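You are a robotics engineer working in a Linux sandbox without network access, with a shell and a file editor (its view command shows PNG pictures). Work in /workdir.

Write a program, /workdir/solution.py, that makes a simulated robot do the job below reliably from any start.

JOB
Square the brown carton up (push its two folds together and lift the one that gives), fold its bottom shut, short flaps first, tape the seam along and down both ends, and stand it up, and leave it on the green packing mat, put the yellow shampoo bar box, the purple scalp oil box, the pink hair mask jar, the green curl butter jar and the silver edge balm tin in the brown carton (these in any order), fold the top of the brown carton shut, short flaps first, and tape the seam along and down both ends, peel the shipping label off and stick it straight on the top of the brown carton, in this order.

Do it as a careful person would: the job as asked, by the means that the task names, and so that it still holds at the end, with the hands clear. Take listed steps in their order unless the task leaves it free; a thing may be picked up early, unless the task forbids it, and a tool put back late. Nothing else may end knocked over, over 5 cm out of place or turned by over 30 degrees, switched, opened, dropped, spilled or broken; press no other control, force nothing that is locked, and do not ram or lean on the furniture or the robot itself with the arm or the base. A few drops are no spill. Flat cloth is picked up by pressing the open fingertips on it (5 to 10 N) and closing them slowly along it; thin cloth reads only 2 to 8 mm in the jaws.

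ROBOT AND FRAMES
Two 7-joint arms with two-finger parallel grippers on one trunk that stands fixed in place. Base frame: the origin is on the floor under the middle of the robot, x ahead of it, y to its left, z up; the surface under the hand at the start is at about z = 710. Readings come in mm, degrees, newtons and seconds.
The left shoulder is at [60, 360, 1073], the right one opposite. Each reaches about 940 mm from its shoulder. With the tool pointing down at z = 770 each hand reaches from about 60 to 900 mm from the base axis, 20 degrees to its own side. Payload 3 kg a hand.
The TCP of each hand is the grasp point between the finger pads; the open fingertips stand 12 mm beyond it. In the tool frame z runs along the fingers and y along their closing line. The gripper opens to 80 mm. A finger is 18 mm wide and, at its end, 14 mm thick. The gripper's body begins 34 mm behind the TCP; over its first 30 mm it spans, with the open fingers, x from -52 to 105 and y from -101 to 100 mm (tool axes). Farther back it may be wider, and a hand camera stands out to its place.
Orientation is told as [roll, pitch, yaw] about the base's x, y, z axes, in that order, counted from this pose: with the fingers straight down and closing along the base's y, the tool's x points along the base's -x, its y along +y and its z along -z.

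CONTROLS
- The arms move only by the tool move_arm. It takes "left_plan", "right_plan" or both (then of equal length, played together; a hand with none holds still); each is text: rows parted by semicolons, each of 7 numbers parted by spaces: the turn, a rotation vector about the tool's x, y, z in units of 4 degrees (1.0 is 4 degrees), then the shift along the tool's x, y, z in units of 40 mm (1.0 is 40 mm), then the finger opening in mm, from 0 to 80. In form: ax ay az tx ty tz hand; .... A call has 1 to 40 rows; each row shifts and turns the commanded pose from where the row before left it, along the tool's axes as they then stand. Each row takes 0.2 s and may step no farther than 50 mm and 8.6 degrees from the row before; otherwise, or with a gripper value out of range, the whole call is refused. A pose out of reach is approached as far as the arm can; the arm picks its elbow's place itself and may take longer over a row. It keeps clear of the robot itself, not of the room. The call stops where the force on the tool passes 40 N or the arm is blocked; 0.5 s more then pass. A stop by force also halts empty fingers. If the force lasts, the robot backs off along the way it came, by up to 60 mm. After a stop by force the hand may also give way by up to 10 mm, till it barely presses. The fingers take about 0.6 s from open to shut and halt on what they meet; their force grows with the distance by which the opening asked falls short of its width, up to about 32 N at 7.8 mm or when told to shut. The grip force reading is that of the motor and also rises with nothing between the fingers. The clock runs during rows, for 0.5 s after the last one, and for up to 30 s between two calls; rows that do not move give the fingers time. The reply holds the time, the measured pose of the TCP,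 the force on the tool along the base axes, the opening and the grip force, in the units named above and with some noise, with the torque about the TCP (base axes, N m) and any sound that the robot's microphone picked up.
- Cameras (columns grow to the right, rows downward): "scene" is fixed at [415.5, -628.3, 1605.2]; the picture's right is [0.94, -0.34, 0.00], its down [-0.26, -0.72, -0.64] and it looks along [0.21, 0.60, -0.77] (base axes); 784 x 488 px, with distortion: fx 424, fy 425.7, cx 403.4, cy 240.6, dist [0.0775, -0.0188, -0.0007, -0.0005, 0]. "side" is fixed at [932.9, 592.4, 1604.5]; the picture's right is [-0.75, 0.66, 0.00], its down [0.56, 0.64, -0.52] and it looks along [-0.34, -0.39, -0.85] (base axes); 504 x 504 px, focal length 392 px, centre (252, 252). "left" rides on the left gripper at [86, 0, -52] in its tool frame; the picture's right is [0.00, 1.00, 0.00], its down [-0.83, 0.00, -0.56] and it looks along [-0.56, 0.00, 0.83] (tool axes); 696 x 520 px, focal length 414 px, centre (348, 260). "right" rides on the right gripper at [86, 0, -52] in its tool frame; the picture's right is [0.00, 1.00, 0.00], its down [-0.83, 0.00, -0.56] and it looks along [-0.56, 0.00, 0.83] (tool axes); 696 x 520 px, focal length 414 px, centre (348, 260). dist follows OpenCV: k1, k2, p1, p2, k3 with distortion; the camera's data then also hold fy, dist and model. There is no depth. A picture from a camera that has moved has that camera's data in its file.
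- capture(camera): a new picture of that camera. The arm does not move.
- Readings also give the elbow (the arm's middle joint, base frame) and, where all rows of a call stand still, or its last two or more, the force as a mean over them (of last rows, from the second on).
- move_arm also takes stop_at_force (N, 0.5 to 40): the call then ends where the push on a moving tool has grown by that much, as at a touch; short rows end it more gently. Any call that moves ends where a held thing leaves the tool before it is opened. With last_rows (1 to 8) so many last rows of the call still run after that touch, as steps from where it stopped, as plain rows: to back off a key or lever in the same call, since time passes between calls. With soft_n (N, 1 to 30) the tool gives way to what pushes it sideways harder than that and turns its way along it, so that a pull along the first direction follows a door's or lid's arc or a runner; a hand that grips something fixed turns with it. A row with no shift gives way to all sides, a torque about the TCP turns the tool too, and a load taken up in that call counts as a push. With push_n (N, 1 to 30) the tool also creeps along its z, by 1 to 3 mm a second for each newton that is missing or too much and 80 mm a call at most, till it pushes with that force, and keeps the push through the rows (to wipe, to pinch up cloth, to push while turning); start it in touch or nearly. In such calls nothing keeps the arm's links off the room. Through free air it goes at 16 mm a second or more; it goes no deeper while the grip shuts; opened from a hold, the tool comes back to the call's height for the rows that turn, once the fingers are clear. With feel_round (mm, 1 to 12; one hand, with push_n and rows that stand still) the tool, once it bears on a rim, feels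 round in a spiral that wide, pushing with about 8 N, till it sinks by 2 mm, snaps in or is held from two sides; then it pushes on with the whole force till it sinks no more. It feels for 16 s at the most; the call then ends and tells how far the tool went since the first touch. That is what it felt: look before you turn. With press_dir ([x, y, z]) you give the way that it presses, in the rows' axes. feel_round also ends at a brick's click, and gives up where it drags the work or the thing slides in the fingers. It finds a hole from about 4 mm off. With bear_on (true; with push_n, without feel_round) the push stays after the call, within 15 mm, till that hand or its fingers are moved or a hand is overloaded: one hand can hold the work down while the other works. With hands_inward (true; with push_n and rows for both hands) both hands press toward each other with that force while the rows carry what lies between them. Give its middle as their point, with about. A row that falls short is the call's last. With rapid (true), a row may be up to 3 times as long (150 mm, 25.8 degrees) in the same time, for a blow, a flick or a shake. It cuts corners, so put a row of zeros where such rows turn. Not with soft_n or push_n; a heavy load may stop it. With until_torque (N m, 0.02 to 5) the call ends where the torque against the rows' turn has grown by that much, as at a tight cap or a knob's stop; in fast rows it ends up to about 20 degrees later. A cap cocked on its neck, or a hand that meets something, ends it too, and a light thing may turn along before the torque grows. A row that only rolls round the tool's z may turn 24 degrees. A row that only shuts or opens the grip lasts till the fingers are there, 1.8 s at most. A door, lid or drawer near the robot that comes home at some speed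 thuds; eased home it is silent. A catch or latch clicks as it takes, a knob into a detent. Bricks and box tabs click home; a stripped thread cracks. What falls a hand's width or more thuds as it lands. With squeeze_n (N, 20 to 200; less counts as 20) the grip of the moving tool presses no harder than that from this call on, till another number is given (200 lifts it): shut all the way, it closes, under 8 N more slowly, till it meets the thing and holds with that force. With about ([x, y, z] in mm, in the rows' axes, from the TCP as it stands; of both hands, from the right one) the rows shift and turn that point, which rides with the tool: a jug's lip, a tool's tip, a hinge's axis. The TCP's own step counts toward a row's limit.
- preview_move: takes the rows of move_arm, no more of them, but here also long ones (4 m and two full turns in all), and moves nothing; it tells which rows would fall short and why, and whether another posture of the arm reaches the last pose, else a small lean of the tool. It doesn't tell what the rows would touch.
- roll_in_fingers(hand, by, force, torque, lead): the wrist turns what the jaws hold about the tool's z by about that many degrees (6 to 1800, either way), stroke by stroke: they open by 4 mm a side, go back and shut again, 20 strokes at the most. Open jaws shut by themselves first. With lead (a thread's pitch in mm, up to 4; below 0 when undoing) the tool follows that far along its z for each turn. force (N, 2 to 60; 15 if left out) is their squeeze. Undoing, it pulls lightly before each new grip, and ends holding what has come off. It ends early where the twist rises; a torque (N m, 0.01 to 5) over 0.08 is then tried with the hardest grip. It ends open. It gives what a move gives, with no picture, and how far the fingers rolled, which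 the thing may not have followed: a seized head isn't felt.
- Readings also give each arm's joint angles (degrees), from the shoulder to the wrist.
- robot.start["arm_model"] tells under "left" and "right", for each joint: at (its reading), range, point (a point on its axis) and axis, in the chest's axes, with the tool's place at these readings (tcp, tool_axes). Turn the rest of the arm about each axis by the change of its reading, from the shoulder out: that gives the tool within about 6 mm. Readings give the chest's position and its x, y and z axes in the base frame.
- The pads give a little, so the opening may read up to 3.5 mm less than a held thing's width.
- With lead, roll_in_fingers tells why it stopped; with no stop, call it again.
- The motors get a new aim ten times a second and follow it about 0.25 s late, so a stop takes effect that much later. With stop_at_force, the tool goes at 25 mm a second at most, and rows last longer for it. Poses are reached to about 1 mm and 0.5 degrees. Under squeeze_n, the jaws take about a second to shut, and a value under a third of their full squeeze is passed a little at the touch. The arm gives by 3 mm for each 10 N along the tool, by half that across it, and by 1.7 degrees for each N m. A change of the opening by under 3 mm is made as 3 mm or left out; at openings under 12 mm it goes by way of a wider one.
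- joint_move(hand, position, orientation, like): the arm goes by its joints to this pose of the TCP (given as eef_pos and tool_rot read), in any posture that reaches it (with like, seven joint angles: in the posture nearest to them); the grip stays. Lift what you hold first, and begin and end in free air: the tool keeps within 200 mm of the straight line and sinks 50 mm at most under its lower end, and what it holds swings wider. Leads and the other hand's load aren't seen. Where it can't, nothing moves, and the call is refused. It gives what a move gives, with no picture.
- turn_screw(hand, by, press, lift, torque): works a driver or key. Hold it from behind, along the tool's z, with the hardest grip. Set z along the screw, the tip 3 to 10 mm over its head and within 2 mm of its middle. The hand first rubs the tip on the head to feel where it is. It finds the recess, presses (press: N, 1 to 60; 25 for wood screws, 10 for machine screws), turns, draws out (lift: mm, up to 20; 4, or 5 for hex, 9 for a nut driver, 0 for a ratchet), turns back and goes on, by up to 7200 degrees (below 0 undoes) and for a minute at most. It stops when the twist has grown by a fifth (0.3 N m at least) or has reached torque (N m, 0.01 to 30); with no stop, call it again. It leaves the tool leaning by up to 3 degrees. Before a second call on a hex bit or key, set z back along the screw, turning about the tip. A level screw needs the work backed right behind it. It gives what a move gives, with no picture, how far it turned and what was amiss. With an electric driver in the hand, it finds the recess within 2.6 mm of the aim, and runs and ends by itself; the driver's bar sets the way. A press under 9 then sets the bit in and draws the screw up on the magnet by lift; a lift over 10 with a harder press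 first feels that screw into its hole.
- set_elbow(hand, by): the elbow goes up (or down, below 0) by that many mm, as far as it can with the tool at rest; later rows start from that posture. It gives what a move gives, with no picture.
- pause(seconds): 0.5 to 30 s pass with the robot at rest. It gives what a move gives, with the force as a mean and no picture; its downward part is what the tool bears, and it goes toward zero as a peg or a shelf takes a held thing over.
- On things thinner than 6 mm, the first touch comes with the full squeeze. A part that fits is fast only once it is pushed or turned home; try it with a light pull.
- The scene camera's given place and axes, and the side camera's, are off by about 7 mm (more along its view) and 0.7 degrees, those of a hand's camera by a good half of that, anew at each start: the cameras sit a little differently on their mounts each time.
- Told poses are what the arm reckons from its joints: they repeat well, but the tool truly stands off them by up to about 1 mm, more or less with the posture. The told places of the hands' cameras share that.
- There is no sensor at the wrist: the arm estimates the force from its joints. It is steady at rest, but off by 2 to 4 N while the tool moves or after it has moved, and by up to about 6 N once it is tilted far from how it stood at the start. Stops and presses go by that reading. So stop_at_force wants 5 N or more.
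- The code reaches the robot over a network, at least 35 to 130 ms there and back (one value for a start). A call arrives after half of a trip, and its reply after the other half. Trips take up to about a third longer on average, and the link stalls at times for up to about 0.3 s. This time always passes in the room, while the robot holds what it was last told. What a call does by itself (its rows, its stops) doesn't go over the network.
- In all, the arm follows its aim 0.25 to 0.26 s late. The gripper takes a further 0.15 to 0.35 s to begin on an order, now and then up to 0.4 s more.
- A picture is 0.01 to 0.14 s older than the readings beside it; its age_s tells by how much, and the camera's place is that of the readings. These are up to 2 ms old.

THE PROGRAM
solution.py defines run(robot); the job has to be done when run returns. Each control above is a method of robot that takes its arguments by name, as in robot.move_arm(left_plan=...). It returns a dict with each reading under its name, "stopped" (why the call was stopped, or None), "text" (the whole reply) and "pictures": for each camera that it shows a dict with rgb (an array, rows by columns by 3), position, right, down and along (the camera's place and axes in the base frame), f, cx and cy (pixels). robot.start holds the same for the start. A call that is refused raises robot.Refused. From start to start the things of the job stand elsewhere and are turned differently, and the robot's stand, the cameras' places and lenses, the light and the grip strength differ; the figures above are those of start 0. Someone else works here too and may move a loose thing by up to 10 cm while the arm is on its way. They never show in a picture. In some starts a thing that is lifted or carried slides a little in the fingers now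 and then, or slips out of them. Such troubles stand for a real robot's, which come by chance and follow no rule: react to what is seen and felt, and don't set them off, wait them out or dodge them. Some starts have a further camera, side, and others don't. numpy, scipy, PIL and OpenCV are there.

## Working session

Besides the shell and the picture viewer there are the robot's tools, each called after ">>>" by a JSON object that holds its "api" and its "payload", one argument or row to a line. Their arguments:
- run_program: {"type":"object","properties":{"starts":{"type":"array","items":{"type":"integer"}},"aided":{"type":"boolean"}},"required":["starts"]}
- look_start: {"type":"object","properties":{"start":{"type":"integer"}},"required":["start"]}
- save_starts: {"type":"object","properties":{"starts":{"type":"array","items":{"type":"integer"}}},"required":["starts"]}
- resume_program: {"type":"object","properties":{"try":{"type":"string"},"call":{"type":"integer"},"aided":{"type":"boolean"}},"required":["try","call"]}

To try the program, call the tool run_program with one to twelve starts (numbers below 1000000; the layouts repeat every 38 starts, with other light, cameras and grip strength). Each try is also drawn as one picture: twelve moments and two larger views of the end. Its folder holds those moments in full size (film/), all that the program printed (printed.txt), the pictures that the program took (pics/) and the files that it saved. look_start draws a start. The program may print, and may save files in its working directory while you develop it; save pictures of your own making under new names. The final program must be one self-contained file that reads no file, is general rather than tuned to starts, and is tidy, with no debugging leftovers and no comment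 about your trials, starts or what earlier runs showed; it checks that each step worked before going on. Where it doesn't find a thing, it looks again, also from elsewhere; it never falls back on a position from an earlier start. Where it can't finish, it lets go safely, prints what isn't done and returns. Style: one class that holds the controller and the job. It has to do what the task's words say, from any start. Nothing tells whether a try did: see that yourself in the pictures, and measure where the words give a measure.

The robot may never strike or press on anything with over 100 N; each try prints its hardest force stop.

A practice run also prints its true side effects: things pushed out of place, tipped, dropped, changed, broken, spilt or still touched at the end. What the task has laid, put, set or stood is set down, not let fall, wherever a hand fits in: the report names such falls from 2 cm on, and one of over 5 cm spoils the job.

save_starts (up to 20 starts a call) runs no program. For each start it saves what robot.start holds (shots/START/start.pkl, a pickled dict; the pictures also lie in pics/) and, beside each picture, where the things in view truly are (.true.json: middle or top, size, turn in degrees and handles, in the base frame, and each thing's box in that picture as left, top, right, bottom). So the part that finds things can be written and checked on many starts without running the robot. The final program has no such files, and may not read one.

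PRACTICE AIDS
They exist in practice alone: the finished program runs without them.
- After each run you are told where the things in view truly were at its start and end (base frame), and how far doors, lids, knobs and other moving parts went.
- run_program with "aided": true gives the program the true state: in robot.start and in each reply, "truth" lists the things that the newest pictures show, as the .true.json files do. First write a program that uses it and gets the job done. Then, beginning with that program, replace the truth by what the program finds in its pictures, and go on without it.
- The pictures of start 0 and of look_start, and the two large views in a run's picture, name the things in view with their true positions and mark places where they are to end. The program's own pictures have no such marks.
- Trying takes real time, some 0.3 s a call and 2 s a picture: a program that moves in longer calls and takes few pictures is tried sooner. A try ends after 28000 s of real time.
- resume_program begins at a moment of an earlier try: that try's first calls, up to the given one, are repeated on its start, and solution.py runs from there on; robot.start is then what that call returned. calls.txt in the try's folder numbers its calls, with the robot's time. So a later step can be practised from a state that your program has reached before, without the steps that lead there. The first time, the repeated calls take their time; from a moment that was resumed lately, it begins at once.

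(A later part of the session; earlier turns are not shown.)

```bash
cd /workdir && ls && cat dev/motion.py dev/dbg.py
```

```text
dev
pics
runs
shots
solution.py
start0
v
import numpy as np
import cv2
from scipy.spatial.transform import Rotation

HANDS = ('left', 'right')
DOWN = np.diag([-1.0, 1.0, -1.0, 1.0])


def turn(axis, degrees):
    T = np.eye(4)
    T[:3, :3] = Rotation.from_euler(axis, degrees, degrees=True).as_matrix()
    return T


def shift(x, y, z):
    T = np.eye(4)
    T[:3, 3] = x, y, z
    return T


def rx(a): return turn('x', a)
def ry(a): return turn('y', a)
def rz(a): return turn('z', a)
inv = np.linalg.inv


def sind(a): return np.sin(np.radians(a))
def cosd(a): return np.cos(np.radians(a))


def angle_between(A, B):
    return np.degrees(Rotation.from_matrix(A[:3, :3].T @ B[:3, :3]).magnitude())


def blend(A, B, t):
    T = shift(*(A[:3, 3] * (1 - t) + B[:3, 3] * t))
    T[:3, :3] = A[:3, :3] @ Rotation.from_rotvec(t * Rotation.from_matrix(A[:3, :3].T @ B[:3, :3]).as_rotvec()).as_matrix()
    return T


class Base:
    def __init__(self, robot):
        self.robot = robot
        self.now = robot.start
        self.aim = {h: self.tool(h) for h in HANDS}
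        self.jaws = {h: float(np.clip(round(self.now[h + '_opening']), 0, 80)) for h in HANDS}

    def tool(self, hand):
        roll, pitch, yaw = self.now[hand + '_tool_rot']
        return shift(*self.now[hand + '_eef_pos']) @ rz(yaw) @ ry(pitch) @ rx(roll) @ DOWN

    def force(self, hand):
        return np.array(self.now[hand + '_force'])

    def move(self, left=None, right=None, jaws=None, step=45.0, swing=8.0, rest=0, **options):
        paths = {h: [p] if isinstance(p, np.ndarray) else list(p) for h, p in zip(HANDS, (left, right)) if p is not None}
        self.jaws.update(jaws or {})
        for h in jaws or {}:
            paths.setdefault(h, [self.aim[h]])
        legs = max(len(p) for p in paths.values())
        poses = {h: [self.aim[h]] for h in paths}
        for k in range(legs):
            ends = {h: (poses[h][-1], p[min(k, len(p) - 1)]) for h, p in paths.items()}
            n = int(np.ceil(max(max(np.linalg.norm(a[:3, 3] - b[:3, 3]) / step, angle_between(a, b) / swing, 0.5) for a, b in ends.values())))
            for h, (a, b) in ends.items():
                poses[h] += [blend(a, b, (i + 1) / n) for i in range(n)]
        for p in poses.values():
            p += [p[-1]] * rest
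        count = len(next(iter(poses.values()))) - 1
        for first in range(0, count, 40):
            last = min(first + 40, count)
            plans = {h + '_plan': '; '.join(self.row(p[i], p[i + 1], self.jaws[h]) for i in range(first, last)) for h, p in poses.items()}
            self.now = self.robot.move_arm(**plans, **options)
            short = False
            for h, p in poses.items():
                gap = np.linalg.norm(self.tool(h)[:3, 3] - p[last][:3, 3])
                lost = self.now['stopped'] or gap > 3 + 0.5 * np.linalg.norm(self.force(h)) or 'short' in self.now['text']
                self.aim[h] = self.tool(h) if lost else p[last]
                short = short or bool(lost)
            if short:
                return False
        return True

    @staticmethod
    def row(a, b, opening):
        d = inv(a) @ b
        values = np.r_[np.degrees(Rotation.from_matrix(d[:3, :3]).as_rotvec()) / 4, d[:3, 3] / 40, opening]
        return ' '.join('%.6f' % v for v in values)


def touch(point, normal, R, half=9.0):
    corner = min((R[:3, :3] @ [x, 0, 12] for x in (-half, half)), key=lambda c: c @ normal)
    return shift(*(np.asarray(point, float) - corner)) @ R

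import pickle, time
class Dbg:
    def thing(s, name):
        for t in s.now.get('truth') or []:
            if t['name'] == name: return t
    def tr(s, pre=''):
        out = []
        for t in s.now.get('truth') or []:
            n = t['name']
            if n == 'brown carton': out.append('C%s y%s t%s' % (t['centre'], t['yaw'], t['tilt']))
            elif 'now' in t: out.append(''.join(w[0] for w in n.split()[2:]).replace('f', 'F', 0) + '=%.1f' % t['now'])
            elif n == 'red tape gun': out.append('G%s y%s t%s' % (t['centre'], t['yaw'], t['tilt']))
            elif n == 'shipping label' and getattr(s, 'showlabel', 0): out.append('L%s y%s t%s %s' % (t['centre'], t['yaw'], t['tilt'], t['foot_top_z']))
        print('   T', pre, ' '.join(sorted(out)))
    def st(s, pre='', hands=HANDS, q=False):
        o = []
        for h in hands:
            M = s.tool(h)
            o.append('%s %s e%s F%s op%.1f' % (h[0].upper(), np.round(M[:3, 3]).astype(int), np.round(M[:3, 3] - s.aim[h][:3, 3], 1), np.round(s.force(h), 1), s.now[h + '_opening']) + (' q%s' % np.round(s.now[h + '_joint angles']).astype(int) if q else ''))
        extra = [l for l in s.now['text'].split('\n') if not any(l.startswith(k) for k in ('left_', 'right_', 'time', 'chest', 'left joints', 'right joints', 'stops so'))]
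        print(pre, 't%.0f' % s.now['time_s'], ' | '.join(o).replace('  ', ' '), ' '.join(extra)[:260])
    def snap(s, cam, name):
        s.now = r = s.robot.capture(camera=cam)
        p = r['pictures'][cam]
        cv2.imwrite(name + '.png', np.asarray(p['rgb'])[:, :, ::-1])
        pickle.dump({'pic': {k: p[k] for k in p}, 'truth': r.get('truth')}, open(name + '.pkl', 'wb'))
    def eye(s, eye, at, yaw):
        a = np.array(at, float) - eye; a /= np.linalg.norm(a)
        r = rz(yaw)[:3, 1]; r = r - a * (r @ a); r /= np.linalg.norm(r)
        T = shift(*eye); T[:3, :3] = np.array([r, np.cross(a, r), a]).T
        Cm = shift(86, 0, -52); Cm[:3, :3] = np.array([[0, 1, 0], [-0.8271, 0, -0.5621], [-0.5621, 0, 0.8271]]).T
        return T @ inv(Cm)
    def jmove(b, h, T, like):
        R = T[:3, :3] @ DOWN[:3, :3]
        b.now = b.robot.joint_move(hand=h, position=[float(v) for v in T[:3, 3]], orientation=[float(v) for v in Rotation.from_matrix(R).as_euler('xyz', degrees=True)], like=like)
        b.aim[h] = b.tool(h)
    def fl(s, pre=''):
        d = {t['name']: t for t in s.now.get('truth') or []}
        c = d.get('brown carton')
        print('   F', pre, c and (c['centre'], c['yaw'], c['tilt']), ' '.join(sorted(''.join(w[0] for w in n.split()[2:]) + '=%.0f' % t['now'] for n, t in d.items() if 'now' in t and (abs(t['now']) > 1.5) and n[13:] not in ('back wall', 'left wall'))))
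    def trueC(s, like=None, cam='side'):
        """carton frame from truth: origin at the middle of the upper long hinges"""
        if cam: s.now = s.robot.capture(camera=cam)
        d = {t['name']: t for t in s.now.get('truth') or []}
        c = d['brown carton']; w = d.get('brown carton inside')
        yaw = c['yaw']
        walls = [d[n] for n in ('brown carton left wall', 'brown carton right wall') if n in d]
        th = walls[0]['now'] if walls else 88
        f = np.array(c['centre'])
        other = [np.array(d[n]['centre']) for n in ('brown carton back wall', 'brown carton left wall', 'brown carton right wall') if n in d][0]
        n = rz(yaw)[:3, 1]; sgn = np.sign((other - f) @ n)
        mid = f + n * sgn * 76.75
        if 'brown carton back wall' in d: mid = (f + np.array(d['brown carton back wall']['centre'])) / 2
        if like is not None and cosd(yaw - like) < 0: yaw += 180
        print('   C', np.round(mid, 1), yaw, th)
        return shift(mid[0], mid[1], f[2] + 50.7) @ rz(yaw)
```

```bash
cd /workdir && ls dev && for f in e5 e7 e8 e18; do echo "#### $f"; cat dev/$f.py; done
```

```text
aik.py
base0.py
chk.py
dbg.py
e1.py
e10.py
e11.py
e12.py
e13.py
e14.py
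e15.py
e16.py
e17.py
e18.py
e19.py
e2.py
e20.py
e21.py
e22.py
e23.py
e24.py
e25.py
e26.py
e27.py
e28.py
e29.py
e3.py
e30.py
e31.py
e32.py
e33.py
e34.py
e35.py
e36.py
e37.py
e38.py
e39.py
e4.py
e5.py
e6.py
e7.py
e8.py
e9.py
kin.py
mont.py
motion.py
ortho.py
t1.py
#### e5
def run(robot):
    b = B(robot)
    def frame():
        c = b.thing('brown carton')
        return pose([c['centre'][0], c['centre'][1], 712], rz(c['yaw'] + 90))
    def tip(C, y, z, tilt, yaw, side):
        # lower inner edge of the finger tips at y, z
        Rm = rx(-side * tilt) @ rz(yaw) @ DOWN
        half = 9 if yaw else 14
        inner = rx(-side * tilt) @ [0, -side * half, -12]
        return C @ pose(np.array([0, y, z]) - inner, Rm)
    C = frame()
    b.go(right=tip(C, -265, 200, 0, 90, -1), gr=40, quiet=True)
    b.go(left=tip(C, 115, 200, 0, -90, 1), gl=40, quiet=True)
    for name, tl, zl, tr, zr, lift, yl, yr in (('vert', 0, 0.7, 0, 2, 8, -90, 90), ('long walls', 0, 0.7, -8, 2, 8, -90, 90), ('edge', -10, 3.5, -10, 8.7, 8, -90, 90),
                                              ('back', 0, 0.7, 0, 2, 8, 0, 0)):
        C = frame(); g = 40 if yl else 0
        if not yl:
            b.go(left=tip(C, 115, 120, tl, -90, 1), right=tip(C, -262, 120, tr, 90, -1), quiet=True)
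            b.go(left=tip(C, 115, 120, tl, yl, 1), right=tip(C, -262, 120, tr, yr, -1), quiet=True)
        b.go(left=tip(C, 112, 30, tl, yl, 1), right=tip(C, -262, 30, tr, yr, -1), gl=g, gr=g, quiet=True)
        b.go(left=tip(C, 107, zl, tl, yl, 1), right=tip(C, -257, zr, tr, yr, -1), step=10, quiet=True)
        print(name)
        for k, (d, h) in enumerate(((1.5, 0), (3, lift), (5, lift), (7, lift), (9, lift), (9, lift + 10))):
            b.go(left=tip(C, 105 - d, zl, tl, yl, 1), right=tip(C, -255 + d, zr + h, tr, yr, -1), step=4, quiet=True)
            c = b.thing('brown carton')
            print('  ', d, h, 'theta', b.theta(), c['centre'], c['tilt'], b.r['left_force'], b.r['right_force'], b.r['left_eef_pos'], b.r['right_eef_pos'])
            if b.r['stopped']: break
        if b.theta() > 4: break
        b.go(left=tip(C, 108, zl, tl, yl, 1), right=tip(C, -258, zr, tr, yr, -1), step=10, quiet=True)
    b.snap('right', 'r1'); b.snap('left', 'l1'); b.tr()
#### e7
def run(robot):
    b = B(robot); b.grip = {'left': 40, 'right': 40}
    def tip(C, y, z, tilt, yaw, side, up=0):
        Rm = rx(-side * tilt) @ rz(yaw) @ DOWN
        inner = rx(-side * tilt) @ [0, -side * 9, -12 + up]
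        return C @ pose(np.array([0, y, z]) - inner, Rm)
    C = pose([675, 122, 712], rz(5))
    b.cmd = {'left': tip(C, 96, 0.7, 0, -90, 1), 'right': tip(C, -246, 20, 0, 90, -1)}
    def rep(n):
        c = b.thing('brown carton')
        print('  ', n, 'theta', b.theta(), c and c['centre'], c and c['tilt'], b.r['left_force'], b.r['right_force'], b.r['left_eef_pos'], b.r['right_eef_pos'])
    def at(th, psi, d, lam, rho=0):
        p = np.radians(psi); a = np.radians(th - psi)
        A = np.array([-105 + 3.5 * np.sin(p) * 0, 3.5])
        D = A + 210 * np.array([np.cos(p), np.sin(p)]); Bp = A + 150 * np.array([-np.cos(a), np.sin(a)])
        e = 3.5 * np.sin(min(np.radians(th), np.pi / 2)) - d
        b.go(left=tip(C, D[0] + e, D[1], lam, -90, 1, 3 + min(psi, 4)), right=tip(C, Bp[0] - e, Bp[1], rho, 90, -1, 7), step=8, quiet=True)
        rep((th, psi, d))
    for a in ((14, 0, 5, 0), (22, 0, 2, 0), (32, 0, 1, 0), (45, 6, 1, 5), (60, 15, 1, 10), (75, 25, 0, 15), (90, 35, 0, 20), (100, 40, 0, 24), (110, 45, 0, 28), (120, 50, 0, 32)):
        at(*a)
    b.snap('scene', 'c0'); b.snap('side', 's0')
    for a in ((110, 45, 0, 32), (100, 35, 0, 32), (95, 25, 0, 32), (90, 15, 0, 34), (85, 8, 0, 34), (80, 4, -5, 30), (78, 4, -15, 30)):
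        at(*a)
    b.snap('right', 'r1'); b.snap('left', 'l1'); b.snap('scene', 'c1'); b.snap('side', 's1'); b.tr()
#### e8
def run(robot):
    b = B(robot); b.grip = {'left': 40, 'right': 40}
    def tip(C, y, z, tilt, yaw, side, up=0):
        Rm = rx(-side * tilt) @ rz(yaw) @ DOWN
        inner = rx(-side * tilt) @ [0, -side * 9, -12 + up]
        return C @ pose(np.array([0, y, z]) - inner, Rm)
    C = pose([675, 122, 712], rz(5))
    def rep(n):
        c = b.thing('brown carton')
        print('  ', n, 'theta', b.theta(), c and c['centre'], c and c['tilt'], b.r['left_force'], b.r['right_force'], b.r['left_eef_pos'], b.r['right_eef_pos'])
    def at(th, psi, d, lam, rho=0):
        p = np.radians(psi); a = np.radians(th - psi)
        A = np.array([-105 + 3.5 * np.sin(p) * 0, 3.5])
        D = A + 210 * np.array([np.cos(p), np.sin(p)]); Bp = A + 150 * np.array([-np.cos(a), np.sin(a)])
        e = 3.5 * np.sin(min(np.radians(th), np.pi / 2)) - d
        b.go(left=tip(C, D[0] + e, D[1], lam, -90, 1, 3 + min(psi, 4)), right=tip(C, Bp[0] - e, Bp[1], rho, 90, -1, 7), step=10, quiet=True)
        rep((th, psi, d))
    at(130, 55, 0, 36, 10); at(134, 57, 0, 38, 14)
    b.r = robot.pause(seconds=3); rep('wait')
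    for a in ((125, 50, -1, 36, 5), (115, 42, -1, 34), (108, 34, -1, 34), (102, 26, -1, 34), (97, 18, -1, 34), (93, 11, -1, 34), (90, 6, -2, 34)):
        at(*a)
    b.go(left=pose([0, 10, 0], np.eye(3)) @ b.cmd['left'], quiet=True); rep('l')
    for k in range(3):
        b.go(right=pose([0, -22, -2], np.eye(3)) @ b.cmd['right'], quiet=True, step=8); rep('r')
    b.r = robot.pause(seconds=5); rep('wait')
    b.snap('scene', 'c1'); b.tr()
#### e18
class X(Base, Dbg):
    def sync(b, h):
        b.aim[h] = b.tool(h)
    def jmove(b, h, T, like):
        R = T[:3, :3] @ DOWN[:3, :3]
        b.now = b.robot.joint_move(hand=h, position=[float(v) for v in T[:3, 3]], orientation=[float(v) for v in Rotation.from_matrix(R).as_euler('xyz', degrees=True)], like=like)
        b.aim[h] = b.tool(h)

def run(robot):
    b = X(robot)
    b.move(shift(0, 40, 200) @ b.aim['left'], shift(0, -20, 80) @ b.aim['right'])
    b.move(shift(520, 200, 1020) @ rz(-90) @ DOWN, shift(520, -330, 1000) @ DOWN, jaws={'left': 40}); b.st('clear', q=True)
    K = shift(676, 112, 790.5) @ rz(5) @ shift(0, -4, 0)
    g = shift(-108, -4, 76.7) @ rz(20) @ ry(-90) @ rz(-90) @ DOWN
    b.move(K @ shift(-50, 0, 80) @ g); b.st('pitched', ['left'], q=True)
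    b.move(K @ shift(-50, 0, 0) @ g); b.st('before', ['left'], q=True)
    b.snap('left', 'l0')
    b.move(K @ g, step=20); b.st('at', ['left'], q=True)
    b.move(jaws={'left': 0}, rest=4); b.st('shut', ['left']); b.tr()
    end = shift(640, 40, 0)
    for a, z in ((0, 90), (15, 125), (30, 150), (45, 158), (60, 160), (75, 152), (90, 135)):
        c = blend(K, end, a / 90); c[2, 3] = 712 + z
        b.move(c @ ry(a) @ g, step=20, swing=5); b.st('a%d' % a, ['left'], q=True)
        if a in (0, 45, 90): b.tr()
    for k in range(6):
        b.move(shift(0, 0, -2.5) @ b.aim['left']); b.st('down', ['left'])
        if b.force('left')[2] > 4 and k > 1: break
    b.tr()
    b.move(jaws={'left': 40}, rest=3)
    b.move(shift(0, 0, 80) @ b.aim['left']); b.snap('scene', 'c0'); b.tr()
    print([t for t in b.now['truth'] if t['name'] in ('brown carton', 'brown carton back wall')])
```

```bash
cd /workdir && for f in e19 e20 e21 e23 e24 e26 e28 e29 e30; do echo "#### $f"; cat dev/$f.py; done
```

```text
#### e19
class X(Base, Dbg): pass
def run(robot):
    b = X(robot)
    C = shift(640.5, 42.5, 889) @ rz(-4.5)
    b.jmove('left', shift(600, 260, 1050) @ DOWN, [0, 10, 0, 120, 0, 60, 0]); b.st('jm', ['left'], q=True)
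    def push(side, a, r=42, gap=0):
        u = 105 - r * sind(a) + (3.5 + gap) * cosd(a); z = r * cosd(a) + (3.5 + gap) * sind(a)
        corner = 54 if a < 85 else 42
        return C @ shift(0, side * u, z) @ rx(-side * 5) @ shift(0, side * corner, 12) @ DOWN
    def both(*a, **k): return [push(s, *a, **k) for s in (1, -1)]
    b.move(*[shift(0, 0, 80) @ p for p in both(0, gap=15)], jaws={'left': 80, 'right': 80})
    b.move(*both(0, gap=12)); b.st('ready', q=True); b.snap('left', 'l0'); b.snap('side', 's0')
    def arc(angles):
        b.move([push(1, a) for a in angles], [push(-1, a) for a in angles], step=12); b.st('a%d' % angles[-1]); b.fl()
    arc([0, 15, 30]); arc([45, 60]); arc([75, 84, 90]); arc([84, 70, 50, 30])
    arc([50, 70, 84, 90]); b.now = robot.pause(seconds=8); b.st('held'); arc([84, 70, 50, 30])
    arc([50, 70, 84, 90, 100]); arc([110]); arc([90, 84, 70, 50, 30])
#### e20
class X(Base, Dbg): pass
def run(robot):
    b = X(robot)
    b.jaws = {'left': 80, 'right': 80}
    C = shift(641, 42, 889) @ rz(-4.0)
    def push(side, a, r=42, gap=0):
        u = 105 - r * sind(a) + (3.5 + gap) * cosd(a); z = r * cosd(a) + (3.5 + gap) * sind(a)
        corner = 54 if a < 85 else 42
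        return C @ shift(0, side * u, z) @ rx(-side * 5) @ shift(0, side * corner, 12) @ DOWN
    def arc(angles, **k):
        b.move([push(1, a, **k) for a in angles], [push(-1, a, **k) for a in angles], step=12); b.st('a%d' % angles[-1]); b.fl()
    def wait(t):
        b.now = robot.pause(seconds=t); b.st('held %d' % t); b.fl()
    arc([50, 70, 84, 90, 100]); wait(30); arc([90, 84, 70, 50, 30]); wait(10)
    arc([50, 70, 84, 90, 100]); wait(30); wait(30);  arc([90, 84, 70, 50, 30])
    arc([50, 70, 84, 90, 100, 110, 120]); arc([130]); arc([140]); b.snap('side', 's0'); b.snap('left', 'l0'); arc([150]); wait(3); arc([140, 120, 100, 90, 84, 70, 50, 30]); wait(10)
#### e21
class X(Base, Dbg): pass
def run(robot):
    b = X(robot)
    b.jaws = {'left': 80, 'right': 80}
    C = shift(641, 42, 889) @ rz(90)
    b.move(*[shift(0, 0, 90) @ b.aim[h] for h in HANDS], jaws={'left': 30, 'right': 30})
    def pinch(C, z=62): return C @ shift(55, -77.5, z) @ rz(180) @ DOWN, C @ shift(-55, 77.5, z) @ DOWN
    b.move(*pinch(C, 130)); b.st('over', q=True)
    b.move(*pinch(C), step=25); b.move(jaws={'left': 0, 'right': 0}); b.st('pinched'); b.fl()
    path = [shift(641 - 21 * t, 42, 889) @ rz(90 + 90 * t) for t in np.linspace(0, 1, 13)[1:]]
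    b.move([pinch(c)[0] for c in path], [pinch(c)[1] for c in path]); b.st('turned', q=True); b.fl()
    C = path[-1]
    b.move(jaws={'left': 30, 'right': 30}); b.move(*pinch(C, 130)); b.snap('side', 's0'); b.fl()
    def push(side, a, r=48, gap=0, tilt=25):
        d = 3.5 + gap + 9 * abs(cosd(a + tilt))
        v = 75 - r * sind(a) + d * cosd(a); z = r * cosd(a) + d * sind(a)
        return C @ rz(0 if side > 0 else 180) @ shift(0, v, z) @ rx(-tilt) @ shift(0, 0, 12) @ rz(-90) @ DOWN
    b.move(*[shift(0, 0, 70) @ push(s, 0, gap=20) for s in (-1, 1)], jaws={'left': 80, 'right': 80}); b.st('above', q=True)
    b.move(*[push(s, 0, gap=15) for s in (-1, 1)])
    def arc(angles, **k):
        b.move([push(-1, a, **k) for a in angles], [push(1, a, **k) for a in angles], step=12); b.st('a%d' % angles[-1]); b.fl()
    arc([0, 10]); arc([20, 30]); arc([45, 60]); arc([75, 85]); arc([92]); b.snap('side', 's1'); arc([98]); arc([104])
    b.now = robot.pause(seconds=4); b.st('held'); b.fl()
    arc([90, 75, 60, 45, 35]); b.snap('side', 's2')
#### e23
class X(Base, Dbg): pass
def run(robot):
    b = X(robot)
    b.jaws = {'left': 80, 'right': 80}
    C = shift(641, 42, 889) @ rz(-2.6)
    def spush(side, a, r=42, gap=0):
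        u = 105 - r * sind(a) + (3.5 + gap) * cosd(a); z = r * cosd(a) + (3.5 + gap) * sind(a)
        corner = 54 if a < 85 else 42
        return C @ shift(0, side * u, z) @ rx(-side * 5) @ shift(0, side * corner, 12) @ DOWN
    def sarc(angles, **k):
        b.move([spush(1, a, **k) for a in angles], [spush(-1, a, **k) for a in angles], step=12); b.st('a%d' % angles[-1]); b.fl()
    sarc([50, 70, 84, 90, 100, 110, 120]); b.now = robot.pause(seconds=5); sarc([100, 84, 70, 50, 30])
    b.move(*[shift(0, 0, 90) @ b.aim[h] for h in HANDS], jaws={'left': 30, 'right': 30})
    C = b.trueC(90)
    def pinch(C, z=62): return C @ shift(55, -77.5, z) @ rz(180) @ DOWN, C @ shift(-55, 77.5, z) @ DOWN
    b.move(*pinch(C, 130))
    b.move(*pinch(C), step=25); b.move(jaws={'left': 0, 'right': 0}); b.st('pinched'); b.fl()
    path = [blend(C, shift(620, 42, 889) @ rz(180), t) for t in np.linspace(0, 1, 13)[1:]]
    b.move([pinch(c)[0] for c in path], [pinch(c)[1] for c in path]); b.st('turned'); b.fl()
    b.move(jaws={'left': 30, 'right': 30}); b.move(*pinch(path[-1], 130)); C = b.trueC(180)
    def push(side, a, gap=0, tilt=25, u=35):
        r = 62 - a / 8
        d = 3.5 + gap + 9 * abs(cosd(a + tilt))
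        v = 75 - r * sind(a) + d * cosd(a); z = r * cosd(a) + d * sind(a)
        return C @ rz(0 if side > 0 else 180) @ shift(-u, v, z) @ rx(-tilt) @ shift(0, 0, 12) @ rz(-90) @ DOWN
    def hold(z): return C @ rz(180) @ shift(0, 33, z) @ rx(-12) @ shift(0, 0, 12) @ rz(-90) @ DOWN
    b.move(hold(110), shift(0, 0, 70) @ push(1, 0, gap=20), jaws={'left': 80, 'right': 80}); b.st('above')
    b.move(hold(50), push(1, 0, gap=15)); b.move(hold(-13), step=12); b.st('shorts'); b.fl()
    def arc(side, angles, **k):
        h = HANDS[side > 0]
        ok = b.move(**{h: [push(side, a, **k) for a in angles]}, step=12); b.st('a%d' % angles[-1]); b.fl()
        assert ok or not b.now['stopped']
    arc(1, [0, 10]); arc(1, [20, 30]); arc(1, [45, 60]); arc(1, [75, 85]); arc(1, [92]); b.snap('side', 's1'); arc(1, [98])
    b.move([hold(30), hold(110), shift(0, 0, 70) @ push(-1, 0, gap=20), push(-1, 0, gap=15)]); b.st('left out'); b.fl()
    arc(-1, [0, 10]); arc(-1, [20, 30]); arc(-1, [45, 60]); arc(-1, [75, 85]); arc(-1, [92]); arc(-1, [98]); b.snap('side', 's2')
    b.now = robot.pause(seconds=4); b.st('held'); b.fl()
    b.move(*[[push(s, a) for a in (90, 75, 60, 45)] + [shift(0, 0, 60) @ push(s, 40)] for s in (-1, 1)], step=15); b.snap('side', 's3'); b.fl()
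#### e24
class X(Base, Dbg): pass
def run(robot):
    b = X(robot)
    b.jaws = {'left': 80, 'right': 80}
    G = shift(620, -250, 739)
    grip = shift(-42, -17, 0) @ DOWN
    roller = shift(142, -52, 0)
    C = shift(619.5, 54.5, 889) @ rz(180)
    def roof(z): return C @ shift(80, 0, z + 12) @ rz(180) @ DOWN
    b.move(None, G @ shift(0, 0, 230) @ grip, jaws={'right': 44})
    b.move(roof(90), G @ shift(0, 0, 100) @ grip, jaws={'left': 36})
    b.move(roof(60), G @ grip)
    b.move(jaws={'right': 0}, rest=4); b.st('shut', ['right'])
    for z in (30, 15, 4, -2):
        b.move(roof(z), step=12); b.st('roof %d' % z, ['left']); b.fl()
    UP = np.eye(4); UP[:3, :3] = np.array([[0, 0, -1], [-1, 0, 0], [0, 1, 0]]).T
    def gun(u, z, lean):
        return C @ shift(u, 0, z) @ UP @ rz(lean) @ inv(roller) @ grip
    b.move(right=G @ shift(0, 0, 200) @ grip, step=25)
    b.move(right=shift(0, -220, 0) @ gun(-150, -30, 0), step=25); b.st('up', q=True)
    b.move(right=gun(-150, -55, 0), step=25); b.st('near', q=True); b.snap('side', 's0'); b.snap('scene', 'c0')
    for u in (-126, -121, -118, -115):
        b.move(right=gun(u, -55, 0), step=8, rest=2); b.st('u %d' % u); b.fl()
    b.snap('side', 's1')
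    for z in (-40, -20, 0):
        b.move(right=gun(-115, z, 0), step=6); b.st('z %d' % z); b.fl()
    b.snap('side', 's2'); b.snap('right', 'r2')
    print([t for t in b.now['truth'] if 'tape' in t['name']])
#### e26
class X(Base, Dbg): pass
def run(robot):
    b = X(robot)
    b.jaws = {'left': 36, 'right': 0}
    grip = shift(-42, -17, 0) @ DOWN
    roller = shift(142, -52, 0)
    C = shift(619, 55, 889) @ rz(180)
    def roof(z, tilt=25): return C @ shift(89, 0, z) @ ry(tilt) @ shift(-9, 0, 12) @ rz(180) @ DOWN
    b.aim['left'] = shift(619.5, 54.5, 889) @ rz(180) @ shift(80, 0, 10) @ rz(180) @ DOWN
    b.move(roof(-7), step=12, swing=5); b.st('roof', ['left'], q=True)
    UP = np.eye(4); UP[:3, :3] = np.array([[0, 0, -1], [-1, 0, 0], [0, 1, 0]]).T
    def gun(u, z, lean):
        return C @ shift(u, 0, z) @ UP @ rz(lean) @ inv(roller) @ grip
    def go(u, z, lean=0, step=8):
        b.move(right=gun(u, z, lean), step=step, rest=2); b.st('u %d z %d' % (u, z), ['right']); print('    M', b.now['right_moment'], b.now['left_force'])
    go(-126, -60); go(-115, -60); go(-115, -52); go(-112, -52); go(-112, -44); go(-109, -44); go(-109, -36); go(-106, -36); go(-106, -20); go(-106, 0); go(-106, 13)
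    go(-96, 13); go(-90, 11); go(-70, 11); go(-50, 10); go(-30, 9); go(0, 9); b.fl(); b.tr()
    b.snap('side', 's3')
    for z in (0, 6, 14, 40):
        b.move(roof(z), step=8); b.st('lift %d' % z); b.fl()
    b.move(b.eye([560, 200, 1020], [650, 55, 880], -70)); b.snap('left', 'l3'); b.fl()
    print([t for t in b.now['truth'] if 'tape' in t['name']])
#### e28
class X(Base, Dbg): pass
def run(robot):
    b = X(robot)
    b.jaws = {'left': 80, 'right': 0}
    grip = shift(-42, -17, 0) @ DOWN
    roller = shift(142, -52, 0)
    C = shift(619, 56, 889) @ rz(180)
    UP = np.eye(4); UP[:3, :3] = np.array([[0, 0, -1], [-1, 0, 0], [0, 1, 0]]).T
    def gun(u, z, lean):
        return C @ shift(u, 0, z) @ UP @ rz(lean) @ inv(roller) @ grip
    b.aim['right'] = gun(90, 9.5, 35)
    def go(u, z, lean=0, step=8):
        b.move(right=gun(u, z, lean), step=step, swing=3, rest=2); b.st('u %d z %d l %d' % (u, z, lean), ['right']); print('    M', b.now['right_moment'], b.now['left_force'])
        assert b.now['right_opening'] < 26
    go(104, 9.5, 42); go(114, 8, 46); go(121, 2, 50); go(122, -10, 52); go(116, -12, 52); go(113, -14, 52); go(113, -30, 52); go(113, -50, 52); go(113, -68, 52); b.fl(); b.tr()
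    b.snap('side', 's1')
    for l in (47, 43, 40, 37, 34, 30): go(113, -68, l)
    b.tr()
    for u in (120, 130, 150, 190): go(u, -68, 30)
    b.move(shift(0, 0, 60) @ b.aim['left']); b.move(b.eye([470, 230, 930], [500, 55, 840], -90)); b.snap('left', 'l2'); b.tr()
#### e29
class X(Base, Dbg): pass
def run(robot):
    b = X(robot)
    b.jaws = {'left': 80, 'right': 0}
    grip = shift(-42, -17, 0) @ DOWN
    roller = shift(142, -52, 0)
    C = shift(619, 56, 889) @ rz(180)
    UP = np.eye(4); UP[:3, :3] = np.array([[0, 0, -1], [-1, 0, 0], [0, 1, 0]]).T
    def gun(u, z, lean):
        return C @ shift(u, 0, z) @ UP @ rz(lean) @ inv(roller) @ grip
    b.aim['right'] = gun(113, -50, 52)
    def go(u, z, lean=0, step=8):
        b.move(right=gun(u, z, lean), step=step, swing=3, rest=2); b.st('u %d z %d l %d' % (u, z, lean), ['right']); print('    M', b.now['right_moment'], b.now['left_force'])
        assert b.now['right_opening'] < 26
    for u, l in ((113, 47), (113, 42), (114, 37), (116, 32), (118, 26), (120, 20), (122, 12), (123, 5)): go(u, -50, l)
    b.tr()
    for u in (130, 150, 190): go(u, -50, 5)
    b.move(shift(0, 0, 60) @ b.aim['left']); b.move(b.eye([470, 230, 930], [500, 55, 840], -90)); b.snap('left', 'l2'); b.tr()
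#### e30
class X(Base, Dbg): pass
def run(robot):
    b = X(robot)
    b.jaws = {'left': 80, 'right': 0}
    grip = shift(-42, -17, 0) @ DOWN
    G = shift(620, -250, 739)
    b.move(shift(560, 300, 1020) @ rz(-90) @ DOWN, shift(0, -200, 30) @ b.aim['right'], step=25)
    b.move(None, G @ shift(-40, 0, 190) @ grip, step=25); b.move(None, G @ shift(0, 0, 20) @ grip, step=25); b.snap('side', 's0'); b.tr()
    b.move(None, G @ shift(0, 0, -4) @ grip, step=5, stop_at_force=5); b.st('down', ['right'])
    b.move(jaws={'right': 44}); b.move(None, G @ shift(0, 0, 230) @ grip)
    C = b.trueC(0) @ shift(0, 0, -51); b.tr()
    def side(s, gap, a=0, up=0, w=0):
        return C @ shift(0, 0, up) @ ry(a) @ rz(0 if s > 0 else 180) @ shift(0, 78.5 + gap, w) @ rx(-90) @ shift(0, 0, 12) @ rz(90) @ DOWN
    b.move(*[side(s, 60, up=100) for s in (1, -1)], jaws={'left': 70, 'right': 70}); b.st('out', q=True)
    b.move(*[side(s, 12) for s in (1, -1)], step=25); b.st('near', q=True); b.snap('side', 's1')
    for g in (0, -3, -6):
        b.move(*[side(s, g) for s in (1, -1)], step=6, rest=2); b.st('gap %d' % g); b.fl()
    for up in (10, 25, 45):
        b.move(*[side(s, -6, up=up) for s in (1, -1)], step=6, rest=2); b.st('up %d' % up); b.fl()
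    b.snap('side', 's2')
```

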